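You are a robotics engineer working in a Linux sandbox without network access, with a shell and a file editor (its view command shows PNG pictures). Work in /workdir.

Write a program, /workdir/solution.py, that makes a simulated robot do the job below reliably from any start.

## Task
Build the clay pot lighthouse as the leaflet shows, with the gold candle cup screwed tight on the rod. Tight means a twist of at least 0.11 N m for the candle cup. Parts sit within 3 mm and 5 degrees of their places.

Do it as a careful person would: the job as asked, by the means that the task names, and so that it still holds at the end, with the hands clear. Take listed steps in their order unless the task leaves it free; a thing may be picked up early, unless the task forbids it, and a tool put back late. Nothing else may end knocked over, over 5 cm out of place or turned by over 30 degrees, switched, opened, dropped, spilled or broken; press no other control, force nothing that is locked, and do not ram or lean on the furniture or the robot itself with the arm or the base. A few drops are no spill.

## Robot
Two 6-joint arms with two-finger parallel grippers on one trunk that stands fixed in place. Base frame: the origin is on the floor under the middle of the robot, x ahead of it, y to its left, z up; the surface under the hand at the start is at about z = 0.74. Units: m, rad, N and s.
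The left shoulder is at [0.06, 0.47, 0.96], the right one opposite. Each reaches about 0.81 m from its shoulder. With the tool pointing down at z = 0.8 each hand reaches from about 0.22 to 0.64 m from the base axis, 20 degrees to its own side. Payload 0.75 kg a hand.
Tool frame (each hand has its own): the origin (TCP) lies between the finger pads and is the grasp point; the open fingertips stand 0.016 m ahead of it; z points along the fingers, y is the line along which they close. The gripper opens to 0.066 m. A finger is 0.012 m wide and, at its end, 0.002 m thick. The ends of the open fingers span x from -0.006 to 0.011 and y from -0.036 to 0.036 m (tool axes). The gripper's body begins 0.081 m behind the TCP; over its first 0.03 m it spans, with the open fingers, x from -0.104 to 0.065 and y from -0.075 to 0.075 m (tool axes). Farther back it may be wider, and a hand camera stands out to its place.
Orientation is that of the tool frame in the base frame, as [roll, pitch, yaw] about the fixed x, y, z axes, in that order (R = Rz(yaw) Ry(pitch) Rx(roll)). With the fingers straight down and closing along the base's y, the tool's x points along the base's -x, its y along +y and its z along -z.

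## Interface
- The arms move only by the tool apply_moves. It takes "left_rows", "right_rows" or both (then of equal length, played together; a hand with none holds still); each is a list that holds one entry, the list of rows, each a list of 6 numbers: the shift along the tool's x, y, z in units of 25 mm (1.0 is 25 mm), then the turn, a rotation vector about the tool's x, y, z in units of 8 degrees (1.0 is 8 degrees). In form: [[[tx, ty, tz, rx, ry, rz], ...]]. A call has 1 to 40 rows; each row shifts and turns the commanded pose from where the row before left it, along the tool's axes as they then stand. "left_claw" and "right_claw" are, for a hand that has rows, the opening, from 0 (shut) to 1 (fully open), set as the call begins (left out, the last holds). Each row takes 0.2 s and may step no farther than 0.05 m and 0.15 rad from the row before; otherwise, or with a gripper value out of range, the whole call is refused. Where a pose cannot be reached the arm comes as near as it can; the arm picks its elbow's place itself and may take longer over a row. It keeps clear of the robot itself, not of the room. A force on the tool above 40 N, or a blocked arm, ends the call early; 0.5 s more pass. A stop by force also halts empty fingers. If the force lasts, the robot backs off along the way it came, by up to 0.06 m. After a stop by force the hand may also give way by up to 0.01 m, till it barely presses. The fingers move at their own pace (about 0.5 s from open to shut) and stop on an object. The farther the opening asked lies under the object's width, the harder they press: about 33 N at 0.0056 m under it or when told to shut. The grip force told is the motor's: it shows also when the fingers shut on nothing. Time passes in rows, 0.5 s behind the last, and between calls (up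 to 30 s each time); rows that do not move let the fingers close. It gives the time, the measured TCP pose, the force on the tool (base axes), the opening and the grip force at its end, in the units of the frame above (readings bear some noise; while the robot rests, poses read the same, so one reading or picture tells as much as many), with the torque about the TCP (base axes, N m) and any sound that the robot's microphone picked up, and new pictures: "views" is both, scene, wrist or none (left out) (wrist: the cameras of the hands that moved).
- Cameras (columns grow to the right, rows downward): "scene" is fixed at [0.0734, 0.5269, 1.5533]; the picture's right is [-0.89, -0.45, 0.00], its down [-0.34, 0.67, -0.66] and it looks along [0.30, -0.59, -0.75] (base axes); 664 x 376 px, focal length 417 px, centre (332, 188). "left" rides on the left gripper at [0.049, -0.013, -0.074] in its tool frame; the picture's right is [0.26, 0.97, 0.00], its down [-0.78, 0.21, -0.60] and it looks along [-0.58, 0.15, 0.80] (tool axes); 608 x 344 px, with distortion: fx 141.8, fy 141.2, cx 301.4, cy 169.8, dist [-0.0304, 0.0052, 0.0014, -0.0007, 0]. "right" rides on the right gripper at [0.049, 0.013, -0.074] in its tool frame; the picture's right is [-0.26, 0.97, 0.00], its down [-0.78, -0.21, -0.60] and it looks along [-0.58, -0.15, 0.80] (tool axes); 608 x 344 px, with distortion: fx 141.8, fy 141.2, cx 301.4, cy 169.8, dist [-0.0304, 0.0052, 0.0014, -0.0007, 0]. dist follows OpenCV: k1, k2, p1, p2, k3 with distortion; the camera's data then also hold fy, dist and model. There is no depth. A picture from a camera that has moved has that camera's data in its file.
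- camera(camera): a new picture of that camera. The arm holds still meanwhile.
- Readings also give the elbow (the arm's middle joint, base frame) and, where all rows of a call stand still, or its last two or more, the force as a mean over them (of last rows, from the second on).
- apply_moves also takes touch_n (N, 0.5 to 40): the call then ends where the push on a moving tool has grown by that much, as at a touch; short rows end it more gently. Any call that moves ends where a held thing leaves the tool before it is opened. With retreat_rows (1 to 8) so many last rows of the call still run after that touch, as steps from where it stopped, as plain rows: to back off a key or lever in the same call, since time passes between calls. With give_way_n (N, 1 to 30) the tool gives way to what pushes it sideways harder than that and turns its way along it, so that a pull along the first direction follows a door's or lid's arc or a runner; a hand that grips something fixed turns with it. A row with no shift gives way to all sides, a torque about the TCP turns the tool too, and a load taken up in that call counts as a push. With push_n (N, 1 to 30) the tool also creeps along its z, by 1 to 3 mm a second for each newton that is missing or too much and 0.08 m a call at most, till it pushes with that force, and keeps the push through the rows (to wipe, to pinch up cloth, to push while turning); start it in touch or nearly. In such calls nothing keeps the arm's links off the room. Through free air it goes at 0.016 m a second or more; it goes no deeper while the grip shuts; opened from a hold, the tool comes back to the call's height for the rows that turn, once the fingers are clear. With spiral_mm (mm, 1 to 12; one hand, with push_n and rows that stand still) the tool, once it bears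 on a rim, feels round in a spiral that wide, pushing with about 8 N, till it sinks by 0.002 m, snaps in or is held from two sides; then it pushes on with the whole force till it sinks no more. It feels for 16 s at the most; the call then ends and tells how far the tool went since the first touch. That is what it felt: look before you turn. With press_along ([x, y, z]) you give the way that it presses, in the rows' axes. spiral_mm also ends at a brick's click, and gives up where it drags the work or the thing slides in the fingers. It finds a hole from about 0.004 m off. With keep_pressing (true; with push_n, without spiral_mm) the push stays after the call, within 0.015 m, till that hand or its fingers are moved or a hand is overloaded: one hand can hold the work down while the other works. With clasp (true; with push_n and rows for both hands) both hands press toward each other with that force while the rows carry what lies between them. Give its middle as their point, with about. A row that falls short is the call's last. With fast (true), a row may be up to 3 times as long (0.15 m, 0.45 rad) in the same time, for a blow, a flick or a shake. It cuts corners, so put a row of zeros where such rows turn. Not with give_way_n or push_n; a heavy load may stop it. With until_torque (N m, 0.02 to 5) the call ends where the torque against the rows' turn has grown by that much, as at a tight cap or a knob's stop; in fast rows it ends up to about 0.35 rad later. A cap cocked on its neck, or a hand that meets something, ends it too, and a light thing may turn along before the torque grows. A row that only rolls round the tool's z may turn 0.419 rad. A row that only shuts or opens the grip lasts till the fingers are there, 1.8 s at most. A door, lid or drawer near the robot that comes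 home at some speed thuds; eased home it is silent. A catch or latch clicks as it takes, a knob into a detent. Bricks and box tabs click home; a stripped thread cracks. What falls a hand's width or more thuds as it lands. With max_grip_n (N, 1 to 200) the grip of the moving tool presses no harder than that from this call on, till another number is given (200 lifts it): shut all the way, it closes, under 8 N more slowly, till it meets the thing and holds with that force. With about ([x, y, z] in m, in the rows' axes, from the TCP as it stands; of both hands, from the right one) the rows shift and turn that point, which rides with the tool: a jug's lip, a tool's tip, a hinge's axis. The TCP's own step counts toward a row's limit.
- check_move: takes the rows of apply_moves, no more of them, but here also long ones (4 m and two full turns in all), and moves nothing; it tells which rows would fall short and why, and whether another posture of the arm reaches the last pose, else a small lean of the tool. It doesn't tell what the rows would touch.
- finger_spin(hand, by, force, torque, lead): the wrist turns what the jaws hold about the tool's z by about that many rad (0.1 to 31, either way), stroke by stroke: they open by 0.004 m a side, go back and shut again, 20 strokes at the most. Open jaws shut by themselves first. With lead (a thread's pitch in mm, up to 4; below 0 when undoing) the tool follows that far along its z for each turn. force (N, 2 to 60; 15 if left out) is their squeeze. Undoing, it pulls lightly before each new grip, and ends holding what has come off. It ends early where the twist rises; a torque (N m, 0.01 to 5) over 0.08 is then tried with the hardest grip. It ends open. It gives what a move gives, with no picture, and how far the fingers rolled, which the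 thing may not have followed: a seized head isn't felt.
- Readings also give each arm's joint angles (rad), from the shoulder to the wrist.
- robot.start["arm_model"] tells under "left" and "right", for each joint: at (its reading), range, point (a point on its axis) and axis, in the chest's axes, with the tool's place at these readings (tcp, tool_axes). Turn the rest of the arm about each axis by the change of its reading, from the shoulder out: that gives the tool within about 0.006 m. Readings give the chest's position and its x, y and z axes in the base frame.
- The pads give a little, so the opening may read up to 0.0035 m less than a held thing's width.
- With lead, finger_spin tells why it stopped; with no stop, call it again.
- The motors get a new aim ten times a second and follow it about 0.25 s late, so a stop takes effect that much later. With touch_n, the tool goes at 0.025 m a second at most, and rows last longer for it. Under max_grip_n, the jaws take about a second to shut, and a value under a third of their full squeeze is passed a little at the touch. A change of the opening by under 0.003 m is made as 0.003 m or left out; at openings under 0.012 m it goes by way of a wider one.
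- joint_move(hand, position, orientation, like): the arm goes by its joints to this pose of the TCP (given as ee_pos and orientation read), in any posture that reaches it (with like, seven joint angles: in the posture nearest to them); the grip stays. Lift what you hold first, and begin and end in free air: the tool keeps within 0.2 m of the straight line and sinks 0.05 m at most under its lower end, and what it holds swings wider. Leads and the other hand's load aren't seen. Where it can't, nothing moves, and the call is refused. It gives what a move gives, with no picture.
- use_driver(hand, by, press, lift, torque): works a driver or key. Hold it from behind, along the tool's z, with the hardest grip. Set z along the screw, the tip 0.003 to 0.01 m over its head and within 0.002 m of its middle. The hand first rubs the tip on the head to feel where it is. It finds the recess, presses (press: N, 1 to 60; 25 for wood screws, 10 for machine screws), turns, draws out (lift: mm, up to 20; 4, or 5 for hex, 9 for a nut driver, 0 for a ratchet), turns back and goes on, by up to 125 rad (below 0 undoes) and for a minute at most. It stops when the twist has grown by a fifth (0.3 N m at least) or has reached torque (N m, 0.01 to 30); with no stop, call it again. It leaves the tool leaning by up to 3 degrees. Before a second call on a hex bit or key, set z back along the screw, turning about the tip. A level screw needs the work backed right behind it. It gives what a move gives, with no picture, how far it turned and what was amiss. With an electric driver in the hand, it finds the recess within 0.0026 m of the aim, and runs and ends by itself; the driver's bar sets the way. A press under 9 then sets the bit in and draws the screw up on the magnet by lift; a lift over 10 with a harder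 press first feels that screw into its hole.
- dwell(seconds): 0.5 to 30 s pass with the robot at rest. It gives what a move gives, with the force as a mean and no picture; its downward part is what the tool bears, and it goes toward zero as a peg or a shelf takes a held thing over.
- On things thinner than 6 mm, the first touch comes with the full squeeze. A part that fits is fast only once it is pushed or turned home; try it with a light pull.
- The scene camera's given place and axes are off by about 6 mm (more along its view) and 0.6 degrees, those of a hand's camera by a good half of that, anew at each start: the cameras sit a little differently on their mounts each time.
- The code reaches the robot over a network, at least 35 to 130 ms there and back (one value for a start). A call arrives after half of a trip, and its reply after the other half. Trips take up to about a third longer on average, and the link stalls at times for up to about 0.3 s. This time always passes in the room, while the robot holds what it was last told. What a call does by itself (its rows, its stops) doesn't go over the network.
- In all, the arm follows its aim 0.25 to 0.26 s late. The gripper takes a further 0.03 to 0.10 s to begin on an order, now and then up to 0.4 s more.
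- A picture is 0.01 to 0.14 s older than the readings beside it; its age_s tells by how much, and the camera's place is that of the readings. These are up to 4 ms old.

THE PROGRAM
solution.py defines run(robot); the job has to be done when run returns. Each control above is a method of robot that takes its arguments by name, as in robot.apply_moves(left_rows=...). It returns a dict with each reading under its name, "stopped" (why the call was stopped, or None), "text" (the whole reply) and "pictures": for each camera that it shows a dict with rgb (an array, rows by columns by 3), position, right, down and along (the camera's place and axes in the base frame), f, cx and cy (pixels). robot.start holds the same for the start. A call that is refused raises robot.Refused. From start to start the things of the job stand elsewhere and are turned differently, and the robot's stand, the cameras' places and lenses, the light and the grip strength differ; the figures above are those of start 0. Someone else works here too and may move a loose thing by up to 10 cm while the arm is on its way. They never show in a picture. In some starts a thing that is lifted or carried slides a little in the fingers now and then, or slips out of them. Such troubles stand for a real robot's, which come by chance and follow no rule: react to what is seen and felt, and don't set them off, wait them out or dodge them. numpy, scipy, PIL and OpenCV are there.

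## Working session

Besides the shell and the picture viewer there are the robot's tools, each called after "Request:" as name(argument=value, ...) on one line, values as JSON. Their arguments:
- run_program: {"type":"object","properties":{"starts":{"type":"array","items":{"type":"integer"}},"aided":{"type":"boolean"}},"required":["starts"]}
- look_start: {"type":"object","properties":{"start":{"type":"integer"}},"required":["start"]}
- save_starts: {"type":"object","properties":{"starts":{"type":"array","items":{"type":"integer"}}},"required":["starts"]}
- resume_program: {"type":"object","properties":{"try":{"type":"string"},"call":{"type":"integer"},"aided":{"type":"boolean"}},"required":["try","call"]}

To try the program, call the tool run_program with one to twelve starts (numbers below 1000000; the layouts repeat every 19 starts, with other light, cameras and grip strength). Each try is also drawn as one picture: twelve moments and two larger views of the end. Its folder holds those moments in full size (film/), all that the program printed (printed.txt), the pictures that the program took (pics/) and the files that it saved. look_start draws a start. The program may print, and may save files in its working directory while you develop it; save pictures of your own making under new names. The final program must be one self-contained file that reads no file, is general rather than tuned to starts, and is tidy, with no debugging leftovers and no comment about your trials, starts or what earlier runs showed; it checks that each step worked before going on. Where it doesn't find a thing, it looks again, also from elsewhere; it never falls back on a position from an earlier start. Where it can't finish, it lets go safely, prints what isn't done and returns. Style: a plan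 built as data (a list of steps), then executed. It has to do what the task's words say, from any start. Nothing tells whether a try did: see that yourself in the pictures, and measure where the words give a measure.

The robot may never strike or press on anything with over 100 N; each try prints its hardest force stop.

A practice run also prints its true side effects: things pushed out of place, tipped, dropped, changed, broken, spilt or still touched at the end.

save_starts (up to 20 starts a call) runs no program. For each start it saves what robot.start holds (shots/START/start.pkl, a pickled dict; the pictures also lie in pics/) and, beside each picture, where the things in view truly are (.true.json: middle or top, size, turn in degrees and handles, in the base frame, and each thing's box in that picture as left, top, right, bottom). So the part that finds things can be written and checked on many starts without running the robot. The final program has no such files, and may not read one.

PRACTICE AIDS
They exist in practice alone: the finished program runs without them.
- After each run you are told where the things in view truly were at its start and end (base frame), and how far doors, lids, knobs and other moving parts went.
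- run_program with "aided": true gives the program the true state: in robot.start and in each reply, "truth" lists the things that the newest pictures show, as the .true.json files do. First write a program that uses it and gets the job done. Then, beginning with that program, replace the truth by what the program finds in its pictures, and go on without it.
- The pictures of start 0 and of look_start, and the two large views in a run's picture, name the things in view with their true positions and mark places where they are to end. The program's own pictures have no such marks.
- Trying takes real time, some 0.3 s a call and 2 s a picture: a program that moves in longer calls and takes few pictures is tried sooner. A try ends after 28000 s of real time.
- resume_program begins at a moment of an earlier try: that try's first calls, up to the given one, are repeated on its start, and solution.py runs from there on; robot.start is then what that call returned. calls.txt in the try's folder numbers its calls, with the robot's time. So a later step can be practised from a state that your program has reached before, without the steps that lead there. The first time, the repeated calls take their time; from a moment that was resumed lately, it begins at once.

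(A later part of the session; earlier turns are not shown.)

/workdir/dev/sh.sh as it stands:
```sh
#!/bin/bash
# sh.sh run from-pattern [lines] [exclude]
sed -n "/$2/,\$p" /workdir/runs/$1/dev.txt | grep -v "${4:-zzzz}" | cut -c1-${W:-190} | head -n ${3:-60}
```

Request:
run_program(starts=[2,3,4,7], aided=true)

```text
start 2: the program ran to its end; ended at 1111 s after 779 calls; force stops 0; side effects: none; picture: runs/023_start2/film.png
truly, at the start (base frame, m): lighthouse base middle [0.425, -0.042, 0.83], turned -91.0 degrees; large red pot middle [0.504, 0.202, 0.777], turned 145.0 degrees; medium white pot middle [0.358, -0.183, 0.773], turned -37.0 degrees; small blue pot middle [0.308, -0.061, 0.769], turned 45.0 degrees; gallery saucer middle [0.47, -0.197, 0.755], turned 23.0 degrees; battery candle middle [0.532, -0.391, 0.756], turned 174.0 degrees; lantern tube middle [0.391, 0.116, 0.779], turned 28.0 degrees; lighthouse roof middle [0.414, -0.384, 0.761], turned -23.0 degrees; candle cup middle [0.402, 0.251, 0.751], turned -112.0 degrees; lighthouse project board middle [0.505, -0.043, 0.744], turned -91.0 degrees; lighthouse leaflet middle [0.678, -0.046, 0.882], turned -91.0 degrees
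truly, at the end (base frame, m): lighthouse base middle [0.413, -0.078, 0.83], turned -115.0 degrees; large red pot middle [0.413, -0.079, 0.797], turned 41.0 degrees; medium white pot middle [0.413, -0.078, 0.841], turned -56.0 degrees; small blue pot middle [0.413, -0.078, 0.877], turned 8.0 degrees; gallery saucer middle [0.413, -0.078, 0.903], turned 18.0 degrees; lantern tube middle [0.413, -0.079, 0.931], turned -100.0 degrees; lighthouse roof middle [0.413, -0.08, 0.976], turned 8.0 degrees; teal t-shirt middle [0.478, -0.588, 0.772], its own corners (two of the hem, then the upper outer ends) [[0.453, -0.616, 0.741], [0.464, -0.557, 0.741], [0.448, -0.498, 0.741], [0.523, -0.633, 0.741]], the middle of its top edge [0.493, -0.565, 0.801], 19% lying open
!! start the cup on the rod: a pose is out of reach @257
!! put the roof on the tube: the roof does not sit at its place @732
The lighthouse is built.

start 3: the program ran to its end; ended at 545 s after 384 calls; force stops 0; side effects: none; picture: runs/023_start3/film.png
truly, at the start (base frame, m): lighthouse base middle [0.406, 0.086, 0.83], turned 62.0 degrees; large red pot middle [0.552, 0.217, 0.777], turned -101.0 degrees; medium white pot middle [0.485, -0.147, 0.773], turned 141.0 degrees; small blue pot middle [0.411, 0.227, 0.769], turned -82.0 degrees; gallery saucer middle [0.552, -0.246, 0.755], turned 7.0 degrees; battery candle middle [0.344, -0.291, 0.761], turned -112.0 degrees; lantern tube middle [0.57, 0.13, 0.779], turned 167.0 degrees; lighthouse roof middle [0.422, -0.05, 0.77], turned 109.0 degrees; candle cup middle [0.403, 0.294, 0.751], turned 85.0 degrees; lighthouse project board middle [0.538, -0.014, 0.744], turned -89.0 degrees; lighthouse leaflet middle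 [0.712, -0.013, 0.882], turned -89.0 degrees
truly, at the end (base frame, m): lighthouse base middle [0.407, 0.089, 0.83], turned 64.0 degrees; large red pot middle [0.407, 0.09, 0.797], turned -121.0 degrees; medium white pot middle [0.406, 0.09, 0.841], turned -145.0 degrees; small blue pot middle [0.406, 0.09, 0.877], turned -94.0 degrees; gallery saucer middle [0.407, 0.089, 0.903], turned 94.0 degrees; battery candle middle [0.344, -0.291, 0.761], turned -112.0 degrees; lantern tube middle [0.57, 0.13, 0.779], turned 167.0 degrees; lighthouse roof middle [0.422, -0.05, 0.77], turned 109.0 degrees; candle cup middle [0.407, 0.089, 0.918], turned 33.0 degrees; teal t-shirt middle [0.478, -0.539, 0.772], its own corners (two of the hem, then the upper outer ends) [[0.453, -0.566, 0.741], [0.463, -0.507, 0.741], [0.448, -0.448, 0.741], [0.522, -0.583, 0.741]], the middle of its top edge [0.493, -0.515, 0.801], 19% lying open
!! start the cup on the rod: the cup does not sit at its place @272
!! start the cup on the rod: the cup does not sit at its place @338
!! start the cup on the rod: the cup cannot be moved @374
!! start the cup on the rod: the cup cannot be moved @378
Not done: start the cup on the rod; screw the cup tight; put the candle in the cup; put the tube over the candle; put the roof on the tube; draw the hands back

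start 4: the program ran to its end; ended at 1019 s after 731 calls; force stops 0; side effects: none; picture: runs/023_start4/film.png
truly, at the start (base frame, m): lighthouse base middle [0.372, -0.097, 0.83], turned -46.0 degrees; large red pot middle [0.304, 0.204, 0.774], turned 5.0 degrees; medium white pot middle [0.291, -0.304, 0.773], turned 3.0 degrees; small blue pot middle [0.5, 0.093, 0.769], turned -88.0 degrees; gallery saucer middle [0.426, -0.31, 0.755], turned -19.0 degrees; battery candle middle [0.526, -0.323, 0.765], turned 109.0 degrees; lantern tube middle [0.406, 0.068, 0.779], turned 26.0 degrees; lighthouse roof middle [0.365, -0.469, 0.761], turned 71.0 degrees; candle cup middle [0.502, -0.01, 0.76], turned 153.0 degrees; lighthouse project board middle [0.473, -0.066, 0.744], turned -87.0 degrees; lighthouse leaflet middle [0.647, -0.058, 0.882], turned -87.0 degrees; teal t-shirt middle [0.428, -0.639, 0.772], its own corners (two of the hem, then the upper outer ends) [[0.403, -0.666, 0.741], [0.413, -0.607, 0.741], [0.398, -0.548, 0.741], [0.472, -0.683, 0.741]], the middle of its top edge [0.443, -0.615, 0.801], 19% lying open
truly, at the end (base frame, m): lighthouse base middle [0.359, -0.043, 0.83], turned -63.0 degrees; large red pot middle [0.359, -0.045, 0.797], turned -138.0 degrees; medium white pot middle [0.359, -0.044, 0.841], turned 8.0 degrees; small blue pot middle [0.358, -0.044, 0.877], turned -139.0 degrees; gallery saucer middle [0.36, -0.044, 0.903], turned -3.0 degrees; lantern tube middle [0.36, -0.043, 0.931], turned 65.0 degrees; lighthouse roof middle [0.36, -0.044, 0.976], turned -141.0 degrees; teal t-shirt middle [0.428, -0.639, 0.772], its own corners (two of the hem, then the upper outer ends) [[0.403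, -0.666, 0.741], [0.413, -0.607, 0.741], [0.398, -0.548, 0.741], [0.472, -0.683, 0.741]], the middle of its top edge [0.443, -0.615, 0.801], 19% lying open; lighthouse project board middle [0.473, -0.066, 0.744], turned -87.0 degrees
truly, parts that move: door lever turns from 0 (shut) to 40 (open) degrees: -0 at the start, -0 to -0 on the way, -0 at the end
!! put on the saucer: stopped in row 6 (right hand): the held thing left the tool; the commanded pose is now the measured one @179
!! put the roof on the tube: the roof does not sit at its place @645
!! put the roof on the tube: the roof is not where it was @654
!! put the roof on the tube: the roof cannot be moved @719
!! put the roof on the tube: the roof cannot be moved @723
Not done: put the roof on the tube; draw the hands back

start 7: the program ran to its end; ended at 939 s after 623 calls; force stops 0; side effects: none; picture: runs/023_start7/film.png
truly, at the start (base frame, m): lighthouse base middle [0.41, 0.045, 0.83], turned 152.0 degrees; large red pot middle [0.435, 0.299, 0.777], turned -23.0 degrees; medium white pot middle [0.368, -0.276, 0.764], turned 101.0 degrees; small blue pot middle [0.317, 0.387, 0.76], turned 135.0 degrees; gallery saucer middle [0.462, -0.223, 0.754], turned -171.0 degrees; battery candle middle [0.349, 0.163, 0.765], turned -2.0 degrees; lantern tube middle [0.289, 0.062, 0.779], turned -176.0 degrees; lighthouse roof middle [0.387, -0.087, 0.77], turned -78.0 degrees; candle cup middle [0.28, -0.067, 0.76], turned -10.0 degrees; lighthouse project board middle [0.46, 0.042, 0.744], turned -90.0 degrees; lighthouse leaflet middle [0.634, 0.042, 0.882], turned -90.0 degrees; teal t-shirt middle [0.428, -0.489, 0.772], its own corners (two of the hem, then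 the upper outer ends) [[0.403, -0.516, 0.741], [0.413, -0.457, 0.741], [0.398, -0.398, 0.741], [0.472, -0.533, 0.741]], the middle of its top edge [0.443, -0.465, 0.801], 19% lying open
truly, at the end (base frame, m): lighthouse base middle [0.39, 0.074, 0.83], turned 136.0 degrees; large red pot middle [0.389, 0.073, 0.797], turned -163.0 degrees; medium white pot middle [0.389, 0.073, 0.841], turned 22.0 degrees; small blue pot middle [0.39, 0.073, 0.877], turned -157.0 degrees; gallery saucer middle [0.389, 0.074, 0.903], turned -70.0 degrees; battery candle middle [0.349, 0.163, 0.765], turned -2.0 degrees; lantern tube middle [0.289, 0.062, 0.779], turned -176.0 degrees; lighthouse roof middle [0.387, -0.087, 0.77], turned -78.0 degrees; candle cup middle [0.39, 0.074, 0.912], turned -32.0 degrees; teal t-shirt middle [0.428, -0.489, 0.772], its own corners (two of the hem, then the upper outer ends) [[0.403, -0.516, 0.741], [0.413, -0.457, 0.741], [0.398, -0.398, 0.741], [0.472, -0.533, 0.741]], the middle of its top edge [0.443, -0.465, 0.801], 19% lying open; lighthouse project board middle [0.46, 0.042, 0.744], turned -90.0 degrees
!! screw the cup tight: the cup does not sit at its place @578
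!! start the cup on the rod: the cup cannot be moved @605
!! start the cup on the rod: the cup cannot be moved @609
!! start the cup on the rod: the cup cannot be moved @613
!! start the cup on the rod: the cup cannot be moved @617
Not done: start the cup on the rod; screw the cup tight; put the candle in the cup; put the tube over the candle; put the roof on the tube; draw the hands back
```

```bash
cd /workdir; ls runs/023_start2; dev/sh.sh 023_start2 "== 6" 200 "look \|vs base\|trim"
```

```text
calls.txt
dev.txt
film
film.png
first.pkl
log.pkl
pics
printed.txt
solution.py
states.pkl
views.pkl
== 6 start the cup on the rod @234 t=348.8
  pick cup left lean 25 turn -70 score 1.69 @234
!! start the cup on the rod: a pose is out of reach @257
Could not start the cup on the rod: a pose is out of reach
== 6 start the cup on the rod @259 t=394.9
  set_down cup [0.285 0.037 0.749] @259
   dip True moved [0.3 -1.8 -1.1] left -0.2 @269
   release cup foot -0.7 true [0.749, 0.772] @269
  pick cup right lean 10 turn 0 score 1.91 @273
   dip True moved [-0.7 -0.6 -7.0] left -0.8 @322
   dip True moved [0.0 0.0 0.0] left -1.5 @324
   release cup foot 156.9 true [0.907, 0.93] @324
  seated True cup [-0.5 0.2 0.5] tilt 0.2
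  truth red[0.0 -1.0]z20t0 white[0.0 -1.0]z68t0 blue[1.0 -1.0]z108t0 saucer[1.0 -1.0]z148t0 cup[0.0 0.0]z158t0 | err bas2 red2 whi2 blu3 sau3 cup2 can1 tub2 roo1
== 7 screw the cup tight @328 t=489.9
    twists 2 -1 4 2 2 2 4 5 6 3 3 6 0 -2 4 2 3 6 1
    turn end @371 q6 2.66 M -0.01 w 0.0657 tip [-0.7 0.4 165.7] tilt 1.8 est 157.9 | rel 27.0 0.906 base -94.0 [0.416, -0.073] 0
    twists 6 6 6 3 5 5 5 4 5 0 6 6 5 3 9 2 3 1 1
    turn end @403 q6 2.65 M 0.01 w 0.066 tip [-0.5 0.4 168.7] tilt 0.3 est 157.3 | rel 84.0 0.905 base -94.0 [0.416, -0.073] 0
    twists 1 3 6 3 4 4 3 5 4 5 0 4 6 4 5 1 2 3 4
    turn end @433 q6 2.65 M -0.02 w 0.066 tip [-0.6 0.9 166.6] tilt 0.6 est 156.0 | rel 142.0 0.905 base -97.0 [0.415, -0.074] 0
    twists 2 7 5 7 5 0 3 3 5 3 3 4 6 3 5 7 5 4 2
    turn end @462 q6 2.65 M -0.02 w 0.066 tip [-1.0 -0.3 164.8] tilt 0.6 est 155.4 | rel 206.0 0.904 base -105.0 [0.414, -0.078] 0
    twists 5 1 1 2 8 5 1 2 0 4 5 9 4 2 6 6 5 5 6
    turn end @491 q6 2.65 M 0.01 w 0.066 tip [-0.6 1.8 167.2] tilt 0.6 est 154.8 | rel 262.0 0.903 base -105.0 [0.414, -0.078] 0
    turn t @506 q6 -0.71 M 0.05 w 0.0425 tip [-0.7 0.4 167.4] tilt 0.9 est 154.0 | rel 150.0 0.903 base -104.0 [0.414, -0.078] 0
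    twists 1 4 4 5 4 8 5 2 6 4 1 5 2 5 4 4 3 4 4
    turn end @521 q6 2.65 M -0.02 w 0.066 tip [-0.5 1.7 166.7] tilt 1.0 est 154.5 | rel 317.0 0.902 base -104.0 [0.413, -0.079] 0
    twists 3 4 4 4 5 3 5 0 4 4 1 4 6 2 2 4 5 2 1
    turn end @552 q6 2.65 M -0.01 w 0.066 tip [-0.7 0.5 166.6] tilt 1.2 est 153.9 | rel 12.0 0.901 base -103.0 [0.412, -0.079] 0
    turn t @571 q6 -0.99 M 0.08 w 0.0425 tip [-0.4 1.0 167.9] tilt 0.1 est 153.2 | rel 276.0 0.901 base -103.0 [0.412, -0.079] 0
    turn t @573 q6 -0.71 M 0.07 w 0.0418 tip [-0.6 1.2 167.8] tilt 0.1 est 153.2 | rel 273.0 0.901 base -105.0 [0.412, -0.079] 0
    turn t @575 q6 -0.43 M 0.12 w 0.0418 tip [-0.8 1.1 167.7] tilt 0.0 est 153.2 | rel 264.0 0.901 base -108.0 [0.412, -0.079] 0
    turn t @577 q6 -0.29 M 0.12 w 0.0418 tip [-0.9 1.2 167.7] tilt 0.1 est 153.2 | rel 256.0 0.901 base -108.0 [0.412, -0.079] 0
    turn t @579 q6 -0.15 M 0.16 w 0.0418 tip [-1.0 1.0 167.6] tilt 0.1 est 153.2 | rel 249.0 0.901 base -109.0 [0.412, -0.079] 0
    turn t @581 q6 -0.01 M 0.18 w 0.0418 tip [-1.0 1.1 167.7] tilt 0.0 est 153.2 | rel 241.0 0.901 base -109.0 [0.412, -0.079] 0
    turn t @583 q6 0.12 M 0.21 w 0.0418 tip [-1.2 1.2 166.8] tilt 0.2 est 153.2 | rel 224.0 0.901 base -108.0 [0.412, -0.079] 0
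    turn t @585 q6 0.26 M 0.24 w 0.0418 tip [-0.7 1.4 166.4] tilt 0.1 est 153.2 | rel 227.0 0.901 base -111.0 [0.413, -0.079] 0
    turn t @587 q6 0.40 M 0.18 w 0.0422 tip [-1.4 1.8 165.7] tilt 0.2 est 153.2 | rel 234.0 0.901 base -115.0 [0.413, -0.078] 0
    turn t @589 q6 0.54 M 0.22 w 0.0422 tip [-1.8 2.0 165.7] tilt 0.2 est 153.2 | rel 227.0 0.901 base -115.0 [0.413, -0.078] 0
    turn t @591 q6 0.68 M 0.22 w 0.0418 tip [-2.1 2.1 165.6] tilt 0.2 est 153.2 | rel 220.0 0.901 base -115.0 [0.413, -0.078] 0
    turn t @593 q6 0.82 M 0.24 w 0.0418 tip [-2.2 2.4 165.1] tilt 0.3 est 153.2 | rel 215.0 0.901 base -115.0 [0.413, -0.078] 0
    turn t @595 q6 0.96 M 0.23 w 0.0418 tip [-2.1 2.8 165.0] tilt 0.3 est 153.2 | rel 208.0 0.901 base -115.0 [0.413, -0.078] 0
    twists 4 3 5 6 6 8 7 12 12 16 18 21 24 18 22 22 24 23
    turn end @598 q6 0.96 M -0.01 w 0.066 tip [-2.7 0.6 164.2] tilt 0.3 est 152.7 | rel 208.0 0.901 base -115.0 [0.413, -0.078] 0
  seated True cup [1.6 -1.1 0.1] tilt 0.7
  truth red[0.0 -1.0]z20t0 white[0.0 0.0]z68t0 blue[0.0 0.0]z108t0 saucer[0.0 0.0]z148t0 cup[0.0 0.0]z152t0 | err bas1 red2 whi2 blu2 sau3 cup2 can1 tub3 roo1
== 8 put the candle in the cup @600 t=841.0
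  pick candle right lean 5 turn 0 score 1.91 @600
   dip True moved [-0.4 -1.2 -11.2] left -3.5 @631
   dip True moved [0.0 0.0 0.0] left -0.7 @633
   release candle foot 168.4 true [0.918, 0.951] @633
  seated True candle [0.7 -0.2 -0.1] tilt 0.7
  truth red[0.0 -1.0]z20t0 white[0.0 0.0]z68t0 blue[0.0 1.0]z108t0 saucer[0.0 0.0]z148t0 cup[0.0 0.0]z152t0 candle[1.0 0.0]z169t0 | err bas2 red2 whi2 blu2 sau2 cup2 can2 tub2 roo0
== 9 put the tube over the candle @637 t=897.7
  pick tube left lean 36 turn 115 score 1.51 @637
   dip True moved [0.1 0.2 -13.6] left -1.7 @674
   dip True moved [0.0 0.0 0.0] left -0.1 @677
   release tube foot 152.6 true [0.901, 0.963] @677
  seated True tube [-1.1 -0.2 0.7] tilt 0.6
  truth red[0.0 -1.0]z20t0 white[0.0 0.0]z68t0 blue[0.0 1.0]z108t0 saucer[0.0 0.0]z148t0 cup[0.0 0.0]z152t0 candle[1.0 0.0]z169t0 tube[0.0 -1.0]z152t0 | err bas1 red2 whi2 blu1 sau2 cup1 can
== 10 put the roof on the tube @681 t=968.2
  pick roof right lean 5 turn 0 score 1.84 @681
   dip True moved [-2.6 -0.7 -14.0] left -2.9 @722
   dip False moved [0.2 0.6 -1.5] left 0.8 @728
   release roof foot 204.7 true [0.955, 0.997] @728
  seated False roof [-2.6 1.7 1.6] tilt 2.2
!! put the roof on the tube: the roof does not sit at its place @732
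Could not put the roof on the tube: the roof does not sit at its place
== 10 put the roof on the tube @736 t=1046.7
  seated False roof [-2.6 1.7 1.6] tilt 2.2
  pick roof right lean 15 turn 0 score 2.00 @736
   dip True moved [0.9 0.9 -10.5] left -0.3 @766
   dip False moved [0.8 0.6 -1.4] left 0.8 @771
   release roof foot 205.1 true [0.955, 0.997] @771
  seated True roof [-0.6 0.9 1.2] tilt 1.6
  truth red[0.0 -1.0]z20t0 white[0.0 0.0]z68t0 blue[0.0 0.0]z108t0 saucer[0.0 0.0]z148t0 cup[0.0 0.0]z152t0 candle[1.0 0.0]z169t0 tube[0.0 -1.0]z152t0 roof[0.0 -2.0]z206t0 | err bas4 red4 wh
== 11 draw the hands back @775 t=1102.6
  truth red[0.0 -1.0]z20t0 white[0.0 0.0]z68t0 blue[0.0 0.0]z108t0 saucer[0.0 0.0]z148t0 cup[0.0 0.0]z152t0 candle[1.0 0.0]z169t0 tube[0.0 -1.0]z152t0 roof[0.0 -2.0]z206t0 | err bas4 red4 wh
The lighthouse is built.
```

View /workdir/runs/023_start2/film.png

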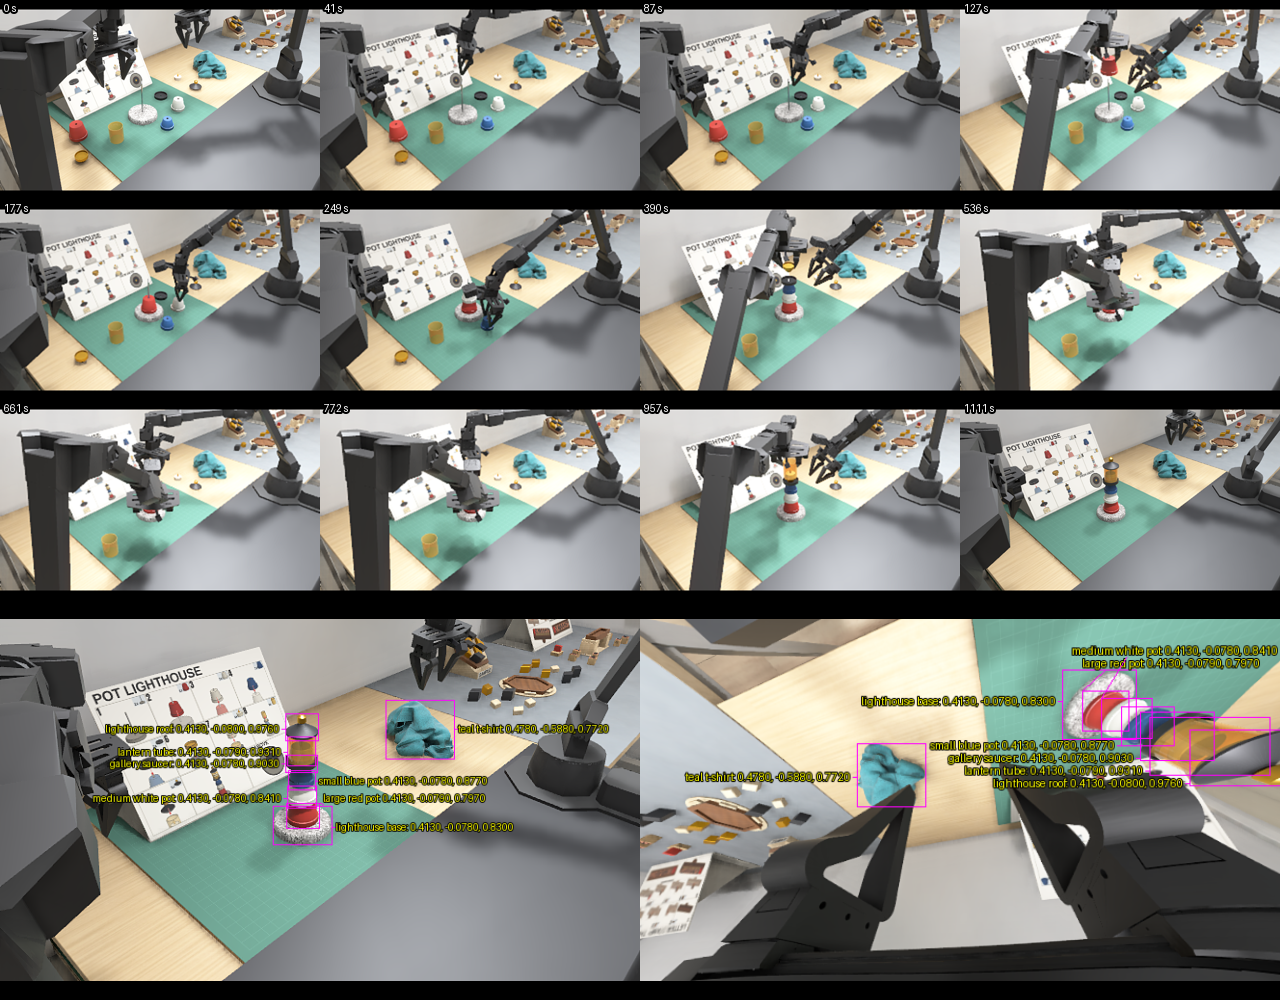

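```bash
cd /workdir; ls -l --time-style=full-iso runs/023_start*/solution.py runs/023_start*/film.png runs/023_start*/dev.txt | cut -c25-; dev/sh.sh 023_start3 "== 6" 120 "zzz"
```

```text
   37478 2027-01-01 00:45:22.190457537 +0000 runs/023_start2/dev.txt
 1542354 1970-01-01 00:00:00.000000000 +0000 runs/023_start2/film.png
  105781 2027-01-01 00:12:18.732998118 +0000 runs/023_start2/solution.py
   20313 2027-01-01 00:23:39.348194382 +0000 runs/023_start3/dev.txt
 1492884 1970-01-01 00:00:00.000000000 +0000 runs/023_start3/film.png
  105781 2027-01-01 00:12:18.618556366 +0000 runs/023_start3/solution.py
   30718 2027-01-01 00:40:58.692446188 +0000 runs/023_start4/dev.txt
 1476093 1970-01-01 00:00:00.000000000 +0000 runs/023_start4/film.png
  105781 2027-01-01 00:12:18.567181540 +0000 runs/023_start4/solution.py
   25301 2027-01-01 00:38:20.744189935 +0000 runs/023_start7/dev.txt
 1559688 1970-01-01 00:00:00.000000000 +0000 runs/023_start7/film.png
  105781 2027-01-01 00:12:18.758929507 +0000 runs/023_start7/solution.py
== 6 start the cup on the rod @220 t=313.6
  pick cup left lean 0 turn 0 score 1.86 @220
   look 225 approach l:cup+0.89/2 l:tub+0.96/0 l:bas+0.95/1
    trim 1x [4.6 -0.5 2.4] -> [0.1 -0.1 2.9]
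   look 228 pick l:cup+0.94/1 l:tub+0.94/0
   look 230 pick l:cup+0.90/1
   look 233 check_hold l:cup+0.95/4 l:tub+0.94/1 l:bas+0.94/1
      cup vs base est [-4.9 209.4 -5.4] true [-4.0 209.0 -8.0] tilt 4.5/0 inhand [4.9 -0.1 28.5] [-4.4 0.2 -57.1] w 0.0428
   look 238 watch r:blu+1.00/1 r:sau+0.89/2 r:whi+1.00/1 r:bas+0.81/7 r:red+1.00/2 r:cup+0.86/3 r:tub+1.00/1 r:roo+0.97/2
      cup vs base est [0.9 -1.2 119.2] true [0.0 -2.0 118.0] tilt 0.8/4 inhand [4.6 0.0 28.9] [-4.1 -0.2 -57.2] w 0.0428
   look 239 check_hold l:cup+0.85/16 l:sau+0.71/6 l:blu+1.00/7 l:tub+0.95/8 l:roo+0.85/3 l:whi+0.97/1 l:bas+0.86/0 l:red+0.84/1 r:blu+1.00/0 r:sau+0.94/2 r:whi+1.00/1 r:bas+0.88/4 r:cup+0.95
      cup vs base est [0.5 -2.1 118.7] true [0.0 -2.0 118.0] tilt 2.1/4 inhand [4.4 0.4 29.3] [-2.8 -0.8 -57.2] w 0.0428
   look 241 check_hold l:cup+0.93/4 l:sau+0.71/1 l:blu+1.00/1 l:whi+0.94/0 l:bas+0.83/3 l:red+0.82/1 r:blu+0.98/0 r:sau+0.93/2 r:whi+0.98/1 r:bas+0.87/2 r:cup+0.85/0 r:red+1.00/0
      cup vs base est [-0.7 -0.0 113.4] true [-1.0 1.0 113.0] tilt 0.9/3 inhand [4.1 0.3 29.7] [-2.1 -0.6 -57.3] w 0.0428
   look 244 check_hold l:cup+0.92/2 l:sau+0.95/3 l:blu+1.00/5 l:whi+0.95/2 l:bas+0.83/2 l:red+0.85/0 r:blu+1.00/0 r:sau+0.87/2 r:whi+0.98/0 r:cup+0.89/4 r:bas+0.90/3 r:red+1.00/1
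      cup vs base est [-2.3 2.6 94.0] true [-3.0 3.0 94.0] tilt 0.1/2 inhand [3.9 0.3 30.0] [-1.7 -0.4 -57.3] w 0.0428
    trim 8x [2.9 -2.6 4.3] -> [1.0 0.0 1.7]
   look 253 check_hold l:cup+0.93/1 l:sau+0.92/3 l:blu+1.00/2 l:whi+0.95/1 l:bas+0.85/0 l:red+0.85/0 r:blu+1.00/0 r:sau+0.96/1 r:whi+0.98/0 r:cup+1.00/3 r:bas+0.86/1 r:red+0.98/0
      cup vs base est [-0.5 -0.0 96.8] true [-1.0 1.0 97.0] tilt 1.4/3 inhand [3.9 0.3 29.9] [-1.5 -0.1 -57.3] w 0.0428
    trim 5x [0.8 0.4 0.0] -> [0.3 -0.5 0.3]
   look 259 check_hold l:cup+0.93/1 l:sau+0.95/1 l:blu+1.00/2 l:whi+0.92/1 l:bas+0.82/0 l:red+0.85/1 r:blu+1.00/0 r:sau+0.93/1 r:whi+0.98/0 r:cup+1.00/3 r:bas+0.88/2 r:red+1.00/1
      cup vs base est [-0.1 1.3 96.6] true [0.0 2.0 97.0] tilt 1.4/3 inhand [3.8 0.2 29.8] [-1.4 -0.0 -57.3] w 0.0428
    trim 4x [0.4 -1.0 0.0] -> [0.4 0.1 0.9]
   dip True moved [-1.0 1.7 -7.6] left -2.2 @266
   look 267 check_hold l:cup-0.93/24+0.95/0 l:sau+0.76/18 l:blu+1.00/25 l:whi+0.92/10 l:bas+0.82/3 l:red+0.90/12 r:blu+1.00/0 r:sau+0.91/16 r:whi+0.98/1 r:bas+0.85/2 r:red+1.00/9
      cup vs base est [0.2 0.6 87.3] true [-1.0 1.0 89.0] tilt 0.7/1 inhand [2.6 0.2 30.6] [-1.5 0.5 -57.3] w 0.0428
   dip True moved [0.0 0.0 0.0] left -2.1 @268
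   release cup foot 156.2 true [0.907, 0.931] @268
   look 272 check_seat l:cup+0.90/12 l:sau+0.81/3 l:blu+0.92/9 l:whi+0.86/6 l:bas+0.91/0 l:red+0.91/14 r:blu+1.00/0 r:sau+0.89/8 r:whi+1.00/1 r:cup-0.91/49-0.95/44 r:bas+0.83/1 r:red+0.98/0
  seated False cup [2.6 -1.8 -1.6] tilt 9.7
!! start the cup on the rod: the cup does not sit at its place @272
Could not start the cup on the rod: the cup does not sit at its place
== 6 start the cup on the rod @276 t=384.6
  seated False cup [2.6 -1.8 -1.6] tilt 9.7
  pick cup left lean 0 turn 0 score 1.66 @276
   look 281 approach l:cup+0.87/6 l:roo+0.83/0 l:sau-0.86/33+0.84/2 l:tub+0.92/4 l:blu+1.00/5 l:whi+0.94/0 l:bas+0.90/0 l:red+0.92/6
    trim 2x [1.4 -1.0 -0.2] -> [0.0 0.6 -0.5]
   look 285 pick l:cup+0.74/16 l:sau-0.90/48+0.87/2 l:roo+0.92/3 l:blu+1.00/9 l:tub+1.00/2 l:whi+0.93/3 l:bas+0.81/1 l:red+0.91/1
    trim 3x [1.1 -1.3 0.9] -> [-0.1 0.2 -0.1]
   look 290 pick l:cup-0.69/82+0.93/0
  pick cup left lean 5 turn 0 score 1.83 @291
   look 294 approach l:tub+1.00/1 l:cup+0.84/4 l:sau+0.84/16 l:roo+0.66/3 l:blu+1.00/2 l:whi+0.95/0 l:bas+0.88/7 l:red+0.85/1
  pick cup left lean 0 turn 30 score 1.54 @294
   look 297 approach l:tub+1.00/2 l:cup+0.83/7 l:sau+0.85/13 l:blu+1.00/1 l:whi+1.00/0 l:bas+0.83/0 l:red+0.90/2 l:roo+0.78/1
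    trim 1x [1.1 0.0 1.2] -> [-0.3 -0.6 1.7]
   look 300 pick l:tub+1.00/0 l:cup+0.85/14 l:sau+0.94/7 l:blu+1.00/1 l:whi+1.00/1 l:bas+0.89/1 l:red+0.91/0 l:roo+0.89/4
   look 302 pick l:cup+0.92/3
    trim 1x [0.4 -0.4 1.7] -> [-0.3 0.0 1.3]
   look 307 check_hold l:cup+0.92/1 l:tub+1.00/0 l:sau+0.80/6 l:blu- l:whi+0.97/1 l:bas+0.93/2 l:red+0.90/0 l:roo+0.84/0
      cup vs base est [1.8 -0.2 128.8] true [0.0 0.0 128.0] tilt 1.7/1 inhand [3.3 -0.7 29.7] [-1.0 1.8 -57.3] w 0.0425
   look 312 watch r:blu+1.00/1 r:sau+0.89/4 r:whi+0.98/2 r:bas+0.96/5 r:cup+0.91/1 r:red+1.00/1 r:tub+0.98/0 r:roo+1.00/2
      cup vs base est [-1.9 1.4 117.2] true [-3.0 1.0 116.0] tilt 0.5/2 inhand [3.3 -0.7 29.7] [-1.1 1.7 -57.3] w 0.0425
   look 313 check_hold l:cup+0.97/2 l:sau+0.82/0 l:blu+1.00/1 l:tub+1.00/1 l:whi+0.94/1 l:roo+0.90/0 l:bas+0.86/0 l:red+0.89/1 r:blu+0.98/1 r:sau+0.89/4 r:whi+0.98/1 r:bas+0.91/4 r:cup+0.81/
      cup vs base est [-2.1 1.4 117.4] true [-3.0 1.0 117.0] tilt 0.6/2 inhand [3.3 -0.6 29.4] [-1.0 1.4 -57.3] w 0.0425
   look 315 check_hold l:cup+0.97/0 l:sau+0.81/1 l:blu+1.00/2 l:whi+0.97/1 l:bas+0.86/2 l:red+0.86/1 r:blu+1.00/0 r:sau+0.91/3 r:whi+0.96/1 r:bas+0.98/4 r:cup+1.00/1 r:red+1.00/1
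      cup vs base est [-2.4 3.4 107.1] true [-3.0 4.0 106.0] tilt 0.9/2 inhand [3.3 -0.5 29.3] [-0.9 1.3 -57.3] w 0.0425
   look 318 check_hold l:cup+0.96/0 l:sau+0.92/1 l:blu+1.00/1 l:whi+1.00/0 l:bas+0.85/0 l:red+0.90/1 r:blu+1.00/1 r:sau+0.88/2 r:whi+0.98/1 r:bas+0.97/2 r:cup-0.39/0 r:red+1.00/0
      cup vs base est [-1.9 3.2 96.3] true [-3.0 3.0 96.0] tilt 0.7/1 inhand [3.3 -0.5 29.2] [-0.9 1.3 -57.3] w 0.0425
    trim 5x [2.4 -2.8 0.0] -> [-0.3 0.3 0.9]
   look 324 check_hold l:cup+0.97/0 l:sau+0.92/0 l:blu+1.00/1 l:whi+0.97/1 l:bas+0.85/3 l:red+0.91/0 r:blu+1.00/0 r:sau+0.85/2 r:whi+0.98/1 r:bas+0.92/1 r:cup+0.89/11 r:red+1.00/0
      cup vs base est [0.6 -0.1 94.6] true [0.0 0.0 95.0] tilt 0.5/1 inhand [3.2 -0.5 29.5] [-0.8 1.3 -57.3] w 0.0425
    trim 5x [-0.2 0.5 3.7] -> [-0.2 -0.5 0.1]
   look 330 check_hold l:cup+0.99/0 l:sau+0.94/0 l:blu+1.00/1 l:whi+0.97/0 l:bas+0.82/0 l:red+0.88/0 r:blu+1.00/0 r:sau+0.88/3 r:whi+0.98/1 r:bas+0.98/2 r:cup+1.00/1 r:red+0.98/0
      cup vs base est [0.6 0.9 98.5] true [0.0 1.0 99.0] tilt 0.8/1 inhand [3.2 -0.5 29.3] [-0.8 1.3 -57.3] w 0.0425
   dip True moved [-0.9 -0.7 -9.2] left -1.1 @332
   look 333 check_hold l:cup+0.85/6 l:sau+0.92/1 l:blu+1.00/0 l:whi+1.00/0 l:bas+0.81/0 l:red+0.89/0 r:blu+1.00/1 r:sau+0.88/3 r:whi+0.98/0 r:cup+0.93/3 r:bas+0.95/1 r:red+1.00/0
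      cup vs base est [-0.1 0.0 89.7] true [-1.0 0.0 89.0] tilt 0.7/3 inhand [3.1 -0.5 29.0] [-0.3 1.6 -57.3] w 0.0422
   dip True moved [0.0 0.0 0.0] left -0.2 @334
   release cup foot 158.7 true [0.907, 0.93] @334
   look 338 check_seat l:cup+0.90/12 l:sau+0.84/1 l:blu- l:whi+1.00/1 l:bas+0.92/3 l:red+0.87/1 r:blu+1.00/2 r:sau+0.86/1 r:whi+1.00/1 r:cup-0.96/46-0.96/30 r:bas+0.97/1 r:red+1.00/0
  seated False cup [3.0 -2.7 -2.4] tilt 8.3
!! start the cup on the rod: the cup does not sit at its place @338
Could not start the cup on the rod: the cup does not sit at its place
== 6 start the cup on the rod @342 t=469.1
  seated False cup [3.0 -2.7 -2.4] tilt 8.3
  pick cup left lean 0 turn 0 score 1.67 @342
   look 347 approach l:cup+0.91/3 l:tub+0.98/1 l:sau+0.74/11 l:roo+0.87/0 l:blu+1.00/0 l:whi+0.97/1 l:bas+0.87/3 l:red+0.90/1
    trim 2x [1.4 -0.8 2.3] -> [0.0 0.7 2.4]
   look 351 pick l:cup-0.87/61-0.87/57+0.92/0 l:sau+0.88/1 l:blu+1.00/4 l:roo+0.91/2 l:tub+1.00/1 l:whi+0.86/1 l:bas+0.75/1 l:red+0.91/0
  pick cup left lean 5 turn -50 score 1.75 @352
   look 355 approach l:roo+0.86/5 l:cup-0.88/32+0.94/2 l:sau+0.98/10 l:whi+0.85/1 l:bas+0.84/16 l:red+0.97/1 l:tub+0.97/2
  pick cup left lean 10 turn 0 score 1.45 @355
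   look 358 approach l:cup+0.87/18 l:sau-0.79/38+0.78/0 l:tub+0.92/9 l:roo+0.98/5 l:blu+1.00/1 l:whi+0.92/4 l:bas+0.94/5 l:red+0.72/1
  pick cup left lean 5 turn -50 score 1.82 @358
   look 361 approach l:roo+0.84/1 l:cup+0.87/19 l:sau-0.92/31+0.92/3 l:whi+0.86/1 l:bas+0.84/15 l:red+0.92/0 l:tub+0.98/4
  pick cup left lean 0 turn -15 score 1.58 @361
   look 364 approach l:roo+0.90/1 l:cup+0.87/18 l:sau+0.82/5 l:blu+1.00/5 l:whi+0.92/1 l:tub+0.96/1 l:bas+0.81/1 l:red+0.95/0
    trim 4x [1.5 -2.6 4.8] -> [0.5 -0.2 -0.3]
   look 370 pick l:cup-0.86/21-0.82/16+0.88/0 l:roo+1.00/1 l:sau+0.91/12 l:blu+1.00/1 l:whi+0.72/1 l:bas+0.86/9 l:red+0.93/2 l:tub+0.89/5
  pick cup left lean 15 turn 0 score 1.65 @371
   look 374 approach l:cup+0.82/0 l:roo+0.82/1 l:sau+0.84/2 l:tub+0.92/1 l:blu+1.00/2 l:whi+0.97/1 l:bas+0.78/1 l:red+0.88/0
!! start the cup on the rod: the cup cannot be moved @374
Could not start the cup on the rod: the cup cannot be moved
== 6 start the cup on the rod @378 t=529.1
  seated False cup [6.7 -6.4 -8.9] tilt 16.3
!! start the cup on the rod: the cup cannot be moved @378
Could not start the cup on the rod: the cup cannot be moved
Not done: start the cup on the rod; screw the cup tight; put the candle in the cup; put the tube over the candle; put the roof on the tube; draw the hands back
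```

```bash
cd /workdir; dev/sh.sh 023_start7 "== 7" 100 "look \|vs base\|trim"; dev/sh.sh 023_start4 "== 5" 150 "look \|vs base\|trim\|turn t"
```

```text
== 7 screw the cup tight @304 t=469.3
    twists -1 2 1 4 1 3 0 3 2 7 5 5 4 4 7 4 7 7 1
    turn end @349 q6 2.65 M 0.00 w 0.0658 tip [-1.8 2.1 164.6] tilt 0.5 est 157.1 | rel 290.0 0.906 base 149.0 [0.395, 0.068] 0
    twists 2 4 3 7 2 5 2 3 5 2 5 5 4 0 5 3 2 1 5
    turn end @378 q6 2.65 M 0.01 w 0.0661 tip [-0.2 0.4 165.5] tilt 1.0 est 155.6 | rel 345.0 0.905 base 149.0 [0.394, 0.069] 0
    twists -1 6 6 2 2 4 0 3 5 2 0 5 8 4 2 0 3 4 4
    turn end @407 q6 2.65 M 0.01 w 0.0658 tip [-1.0 1.0 165.5] tilt 0.7 est 154.7 | rel 39.0 0.904 base 151.0 [0.393, 0.071] 0
    twists 5 1 4 -2 -1 2 4 3 5 4 3 3 1 4 6 3 6 1 2
    turn end @444 q6 2.66 M 0.02 w 0.0661 tip [0.1 0.3 165.1] tilt 1.3 est 154.2 | rel 96.0 0.904 base 149.0 [0.393, 0.072] 0
    twists 6 4 3 3 0 2 2 2 6 2 2 2 4 1 2 2 5 3 2
    turn end @478 q6 2.65 M 0.04 w 0.0658 tip [-0.9 1.1 166.5] tilt 0.3 est 152.9 | rel 154.0 0.903 base 148.0 [0.392, 0.072] 0
    twists 5 1 4 2 4 3 5 4 5 5 7 2 3 3 6 8 5 3 2
    turn end @510 q6 2.64 M 0.00 w 0.0661 tip [-0.3 1.3 163.2] tilt 0.8 est 152.2 | rel 210.0 0.902 base 148.0 [0.392, 0.072] 0
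    twists 0 -1 -1 6 4 1 2 3 4 -3 0 -1 2 3 2 7 5 3 7
    turn end @555 q6 2.65 M 0.02 w 0.0658 tip [-0.8 1.3 167.5] tilt 0.4 est 151.3 | rel 266.0 0.901 base 148.0 [0.391, 0.073] 0
    turn t @567 q6 -1.56 M 0.19 w 0.0423 tip [-0.9 2.2 165.5] tilt 0.7 est 151.7 | rel 206.0 0.901 base 145.0 [0.389, 0.073] 0
    turn t @569 q6 -1.42 M 0.23 w 0.0423 tip [-0.7 2.7 165.5] tilt 0.6 est 151.7 | rel 199.0 0.901 base 144.0 [0.389, 0.074] 0
    turn t @571 q6 -1.28 M 0.19 w 0.0423 tip [-0.4 2.7 165.3] tilt 0.6 est 151.7 | rel 193.0 0.901 base 142.0 [0.39, 0.074] 0
    turn t @573 q6 -1.16 M 0.35 w 0.0423 tip [0.0 2.6 165.2] tilt 0.7 est 151.7 | rel 192.0 0.901 base 136.0 [0.39, 0.074] 0
    twists 5 3 9 19 23 19 35
    turn end @576 q6 -1.16 M -0.04 w 0.0661 tip [0.3 1.5 165.0] tilt 0.7 est 151.6 | rel 192.0 0.901 base 136.0 [0.39, 0.074] 0
  seated False cup [1.7 2.0 -4.1] tilt 8.8
!! screw the cup tight: the cup does not sit at its place @578
Could not screw the cup tight: the cup does not sit at its place
== 6 start the cup on the rod @582 t=817.1
  seated False cup [1.6 2.0 -10.1] tilt 8.8
  pick cup left lean 15 turn -115 score 1.11 @582
  pick cup left lean 25 turn 50 score 1.03 @587
  pick cup left lean 15 turn -120 score 0.91 @590
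  pick cup left lean 10 turn 0 score 1.95 @593
  pick cup left lean 20 turn -168 score 0.19 @596
  pick cup left lean 15 turn -168 score 0.37 @599
  pick cup left lean 5 turn 0 score 1.90 @602
!! start the cup on the rod: the cup cannot be moved @605
Could not start the cup on the rod: the cup cannot be moved
== 6 start the cup on the rod @609 t=901.0
  seated False cup [3.1 -3.8 -1.0] tilt 53.3
!! start the cup on the rod: the cup cannot be moved @609
Could not start the cup on the rod: the cup cannot be moved
== 6 start the cup on the rod @613 t=912.1
  seated False cup [3.1 -3.8 -1.0] tilt 53.3
!! start the cup on the rod: the cup cannot be moved @613
Could not start the cup on the rod: the cup cannot be moved
== 6 start the cup on the rod @617 t=923.3
  seated False cup [3.1 -3.8 -1.0] tilt 53.3
!! start the cup on the rod: the cup cannot be moved @617
Could not start the cup on the rod: the cup cannot be moved
Not done: start the cup on the rod; screw the cup tight; put the candle in the cup; put the tube over the candle; put the roof on the tube; draw the hands back
== 5 put on the saucer @167 t=239.2
  pick saucer right lean 0 turn 0 score 1.86 @167
   # 179 apply_moves {'stopped': 'stopped in row 6 (right hand): the held thing left the tool; the commanded pose is now the measured one', 'stopped in row 6 (right hand)': 'the held thing l
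!! put on the saucer: stopped in row 6 (right hand): the held thing left the tool; the commanded pose is now the measured one @179
Could not put on the saucer: stopped in row 6 (right hand): the held thing left the tool; the commanded pose is now the measured one
== 5 put on the saucer @185 t=267.0
  seated False saucer [64.3 -281.3 -147.9] tilt 0.2
  pick saucer right lean 0 turn 0 score 1.86 @185
   dip True moved [-0.7 -0.5 -9.7] left -0.1 @216
   dip True moved [0.0 0.0 0.0] left -1.2 @218
   release saucer foot 147.3 true [0.897, 0.909] @218
  seated True saucer [-0.7 -0.9 0.9] tilt 0.5
  truth red[1.0 -2.0]z20t0 white[0.0 0.0]z68t0 blue[0.0 -2.0]z108t0 saucer[0.0 -2.0]z148t0 | err bas6 red5 whi6 blu5 sau5 cup5 can5 tub6 roo5
== 6 start the cup on the rod @222 t=316.6
  pick cup right lean 25 turn 0 score 1.65 @222
   dip True moved [-0.3 -1.2 -6.4] left -1.0 @257
   dip True moved [0.0 0.0 0.0] left -0.4 @259
   release cup foot 158.1 true [0.907, 0.93] @259
  seated True cup [-0.6 0.0 0.1] tilt 1.1
  truth red[1.0 -1.0]z20t0 white[0.0 -1.0]z68t0 blue[1.0 -1.0]z108t0 saucer[0.0 0.0]z148t0 cup[0.0 0.0]z158t0 | err bas5 red5 whi5 blu5 sau6 cup5 can5 tub6 roo4
== 7 screw the cup tight @263 t=373.7
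    twists -2 0 1 0 3 5 5 2 1 3 2 5 3 3 -1 6 -1 1 3
    turn end @309 q6 2.65 M 0.00 w 0.066 tip [-0.5 -1.1 165.5] tilt 0.8 est 158.1 | rel 267.0 0.906 base -48.0 [0.362, -0.03] 0
    twists 3 1 4 5 6 3 2 -1 4 2 1 3 6 5 6 3 5 3 5
    turn end @338 q6 2.65 M 0.00 w 0.0658 tip [-0.8 -1.1 166.5] tilt 0.5 est 157.7 | rel 322.0 0.905 base -48.0 [0.361, -0.032] 0
    twists 6 5 8 4 2 6 0 0 1 2 0 2 6 -1 1 4 5 3 -1
    turn end @368 q6 2.65 M 0.01 w 0.066 tip [-0.0 0.7 166.2] tilt 0.3 est 157.1 | rel 23.0 0.905 base -53.0 [0.361, -0.033] 0
    twists 5 5 4 2 6 0 2 0 1 3 4 3 3 5 4 0 1 -3 4
    turn end @400 q6 2.66 M 0.00 w 0.0658 tip [-0.8 -0.6 166.2] tilt 0.3 est 155.5 | rel 79.0 0.904 base -53.0 [0.36, -0.033] 0
    twists 5 7 5 3 4 2 1 3 2 1 5 7 1 1 6 2 5 4 1
    turn end @434 q6 2.65 M 0.00 w 0.066 tip [-0.5 0.4 166.9] tilt 0.7 est 155.0 | rel 135.0 0.903 base -53.0 [0.36, -0.034] 0
    twists 2 2 4 3 0 4 1 4 4 6 5 5 3 4 4 6 2 0 7
    turn end @460 q6 2.65 M -0.02 w 0.0658 tip [-0.8 -0.9 165.4] tilt 0.3 est 154.5 | rel 193.0 0.902 base -54.0 [0.361, -0.037] 0
    twists 3 4 6 5 -1 3 5 5 3 4 7 2 7 5 0 5 2 1 7
    turn end @492 q6 2.65 M 0.02 w 0.066 tip [-0.6 0.4 166.7] tilt 0.5 est 156.8 | rel 248.0 0.901 base -53.0 [0.359, -0.038] 0
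    twists -1 6 -1 2 10 13 23 22 28
    turn end @513 q6 -0.58 M 0.01 w 0.066 tip [0.1 2.3 164.0] tilt 0.4 est 153.6 | rel 140.0 0.901 base -63.0 [0.359, -0.044] 0
  seated True cup [-0.7 1.5 0.6] tilt 0.9
  truth red[0.0 -1.0]z20t0 white[-1.0 -1.0]z68t0 blue[-1.0 0.0]z108t0 saucer[1.0 0.0]z148t0 cup[0.0 0.0]z152t0 | err bas7 red7 whi6 blu7 sau8 cup6 can6 tub6 roo5
== 8 put the candle in the cup @515 t=686.4
  pick candle right lean 5 turn 0 score 1.91 @515
   dip True moved [0.1 -1.2 -8.9] left -0.7 @548
   dip False moved [1.2 1.4 0.0] left 2.6 @552
   release candle foot 171.2 true [0.918, 0.957] @552
  seated True candle [-0.7 -0.5 0.3] tilt 0.2
  truth red[0.0 -2.0]z20t0 white[0.0 -1.0]z68t0 blue[-1.0 -1.0]z108t0 saucer[1.0 -1.0]z148t0 cup[0.0 0.0]z152t0 candle[0.0 -1.0]z169t0 | err bas7 red6 whi7 blu6 sau6 cup5 can6 tub6 roo5
== 9 put the tube over the candle @556 t=746.2
  pick tube left lean 20 turn -50 score 1.77 @556
   dip True moved [-1.0 0.8 -11.0] left -2.2 @601
   dip True moved [0.0 0.0 0.0] left -0.2 @603
   release tube foot 152.2 true [0.901, 0.962] @603
  seated True tube [-1.2 -0.3 0.9] tilt 1.7
  truth red[0.0 -2.0]z20t0 white[0.0 -1.0]z68t0 blue[-1.0 -1.0]z108t0 saucer[1.0 -1.0]z148t0 cup[0.0 0.0]z152t0 candle[0.0 -1.0]z169t0 tube[0.0 0.0]z152t0 | err bas6 red5 whi6 blu6 sau6 cup6
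== 10 put the roof on the tube @607 t=813.8
  pick roof right lean 15 turn -90 score 1.75 @607
   dip True moved [0.2 0.3 -12.1] left -0.9 @637
   dip True moved [-0.1 1.2 -1.8] left -0.3 @641
   release roof foot 203.6 true [0.955, 0.997] @641
  seated False roof [-1.8 1.9 2.2] tilt 5.3
!! put the roof on the tube: the roof does not sit at its place @645
Could not put the roof on the tube: the roof does not sit at its place
== 10 put the roof on the tube @649 t=880.6
  seated False roof [-1.8 1.9 2.2] tilt 5.3
  pick roof right lean 15 turn 0 score 1.99 @649
!! put the roof on the tube: the roof is not where it was @654
Could not put the roof on the tube: the roof is not where it was
== 0 find the parts @659 t=894.3
  truth red[0.0 -2.0]z20t0 white[0.0 -1.0]z68t0 blue[-1.0 -1.0]z108t0 saucer[1.0 -1.0]z148t0 cup[0.0 0.0]z152t0 candle[0.0 -1.0]z169t0 tube[1.0 0.0]z152t0 | err bas6 red6 whi7 blu6 sau6 cup7
== 10 put the roof on the tube @719 t=983.6
  seated False roof [24.4 5.4 -199.8] tilt 13.8
!! put the roof on the tube: the roof cannot be moved @719
Could not put the roof on the tube: the roof cannot be moved
== 10 put the roof on the tube @723 t=999.2
  seated False roof [24.4 5.4 -199.8] tilt 13.8
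!! put the roof on the tube: the roof cannot be moved @723
Could not put the roof on the tube: the roof cannot be moved
Not done: put the roof on the tube; draw the hands back
```

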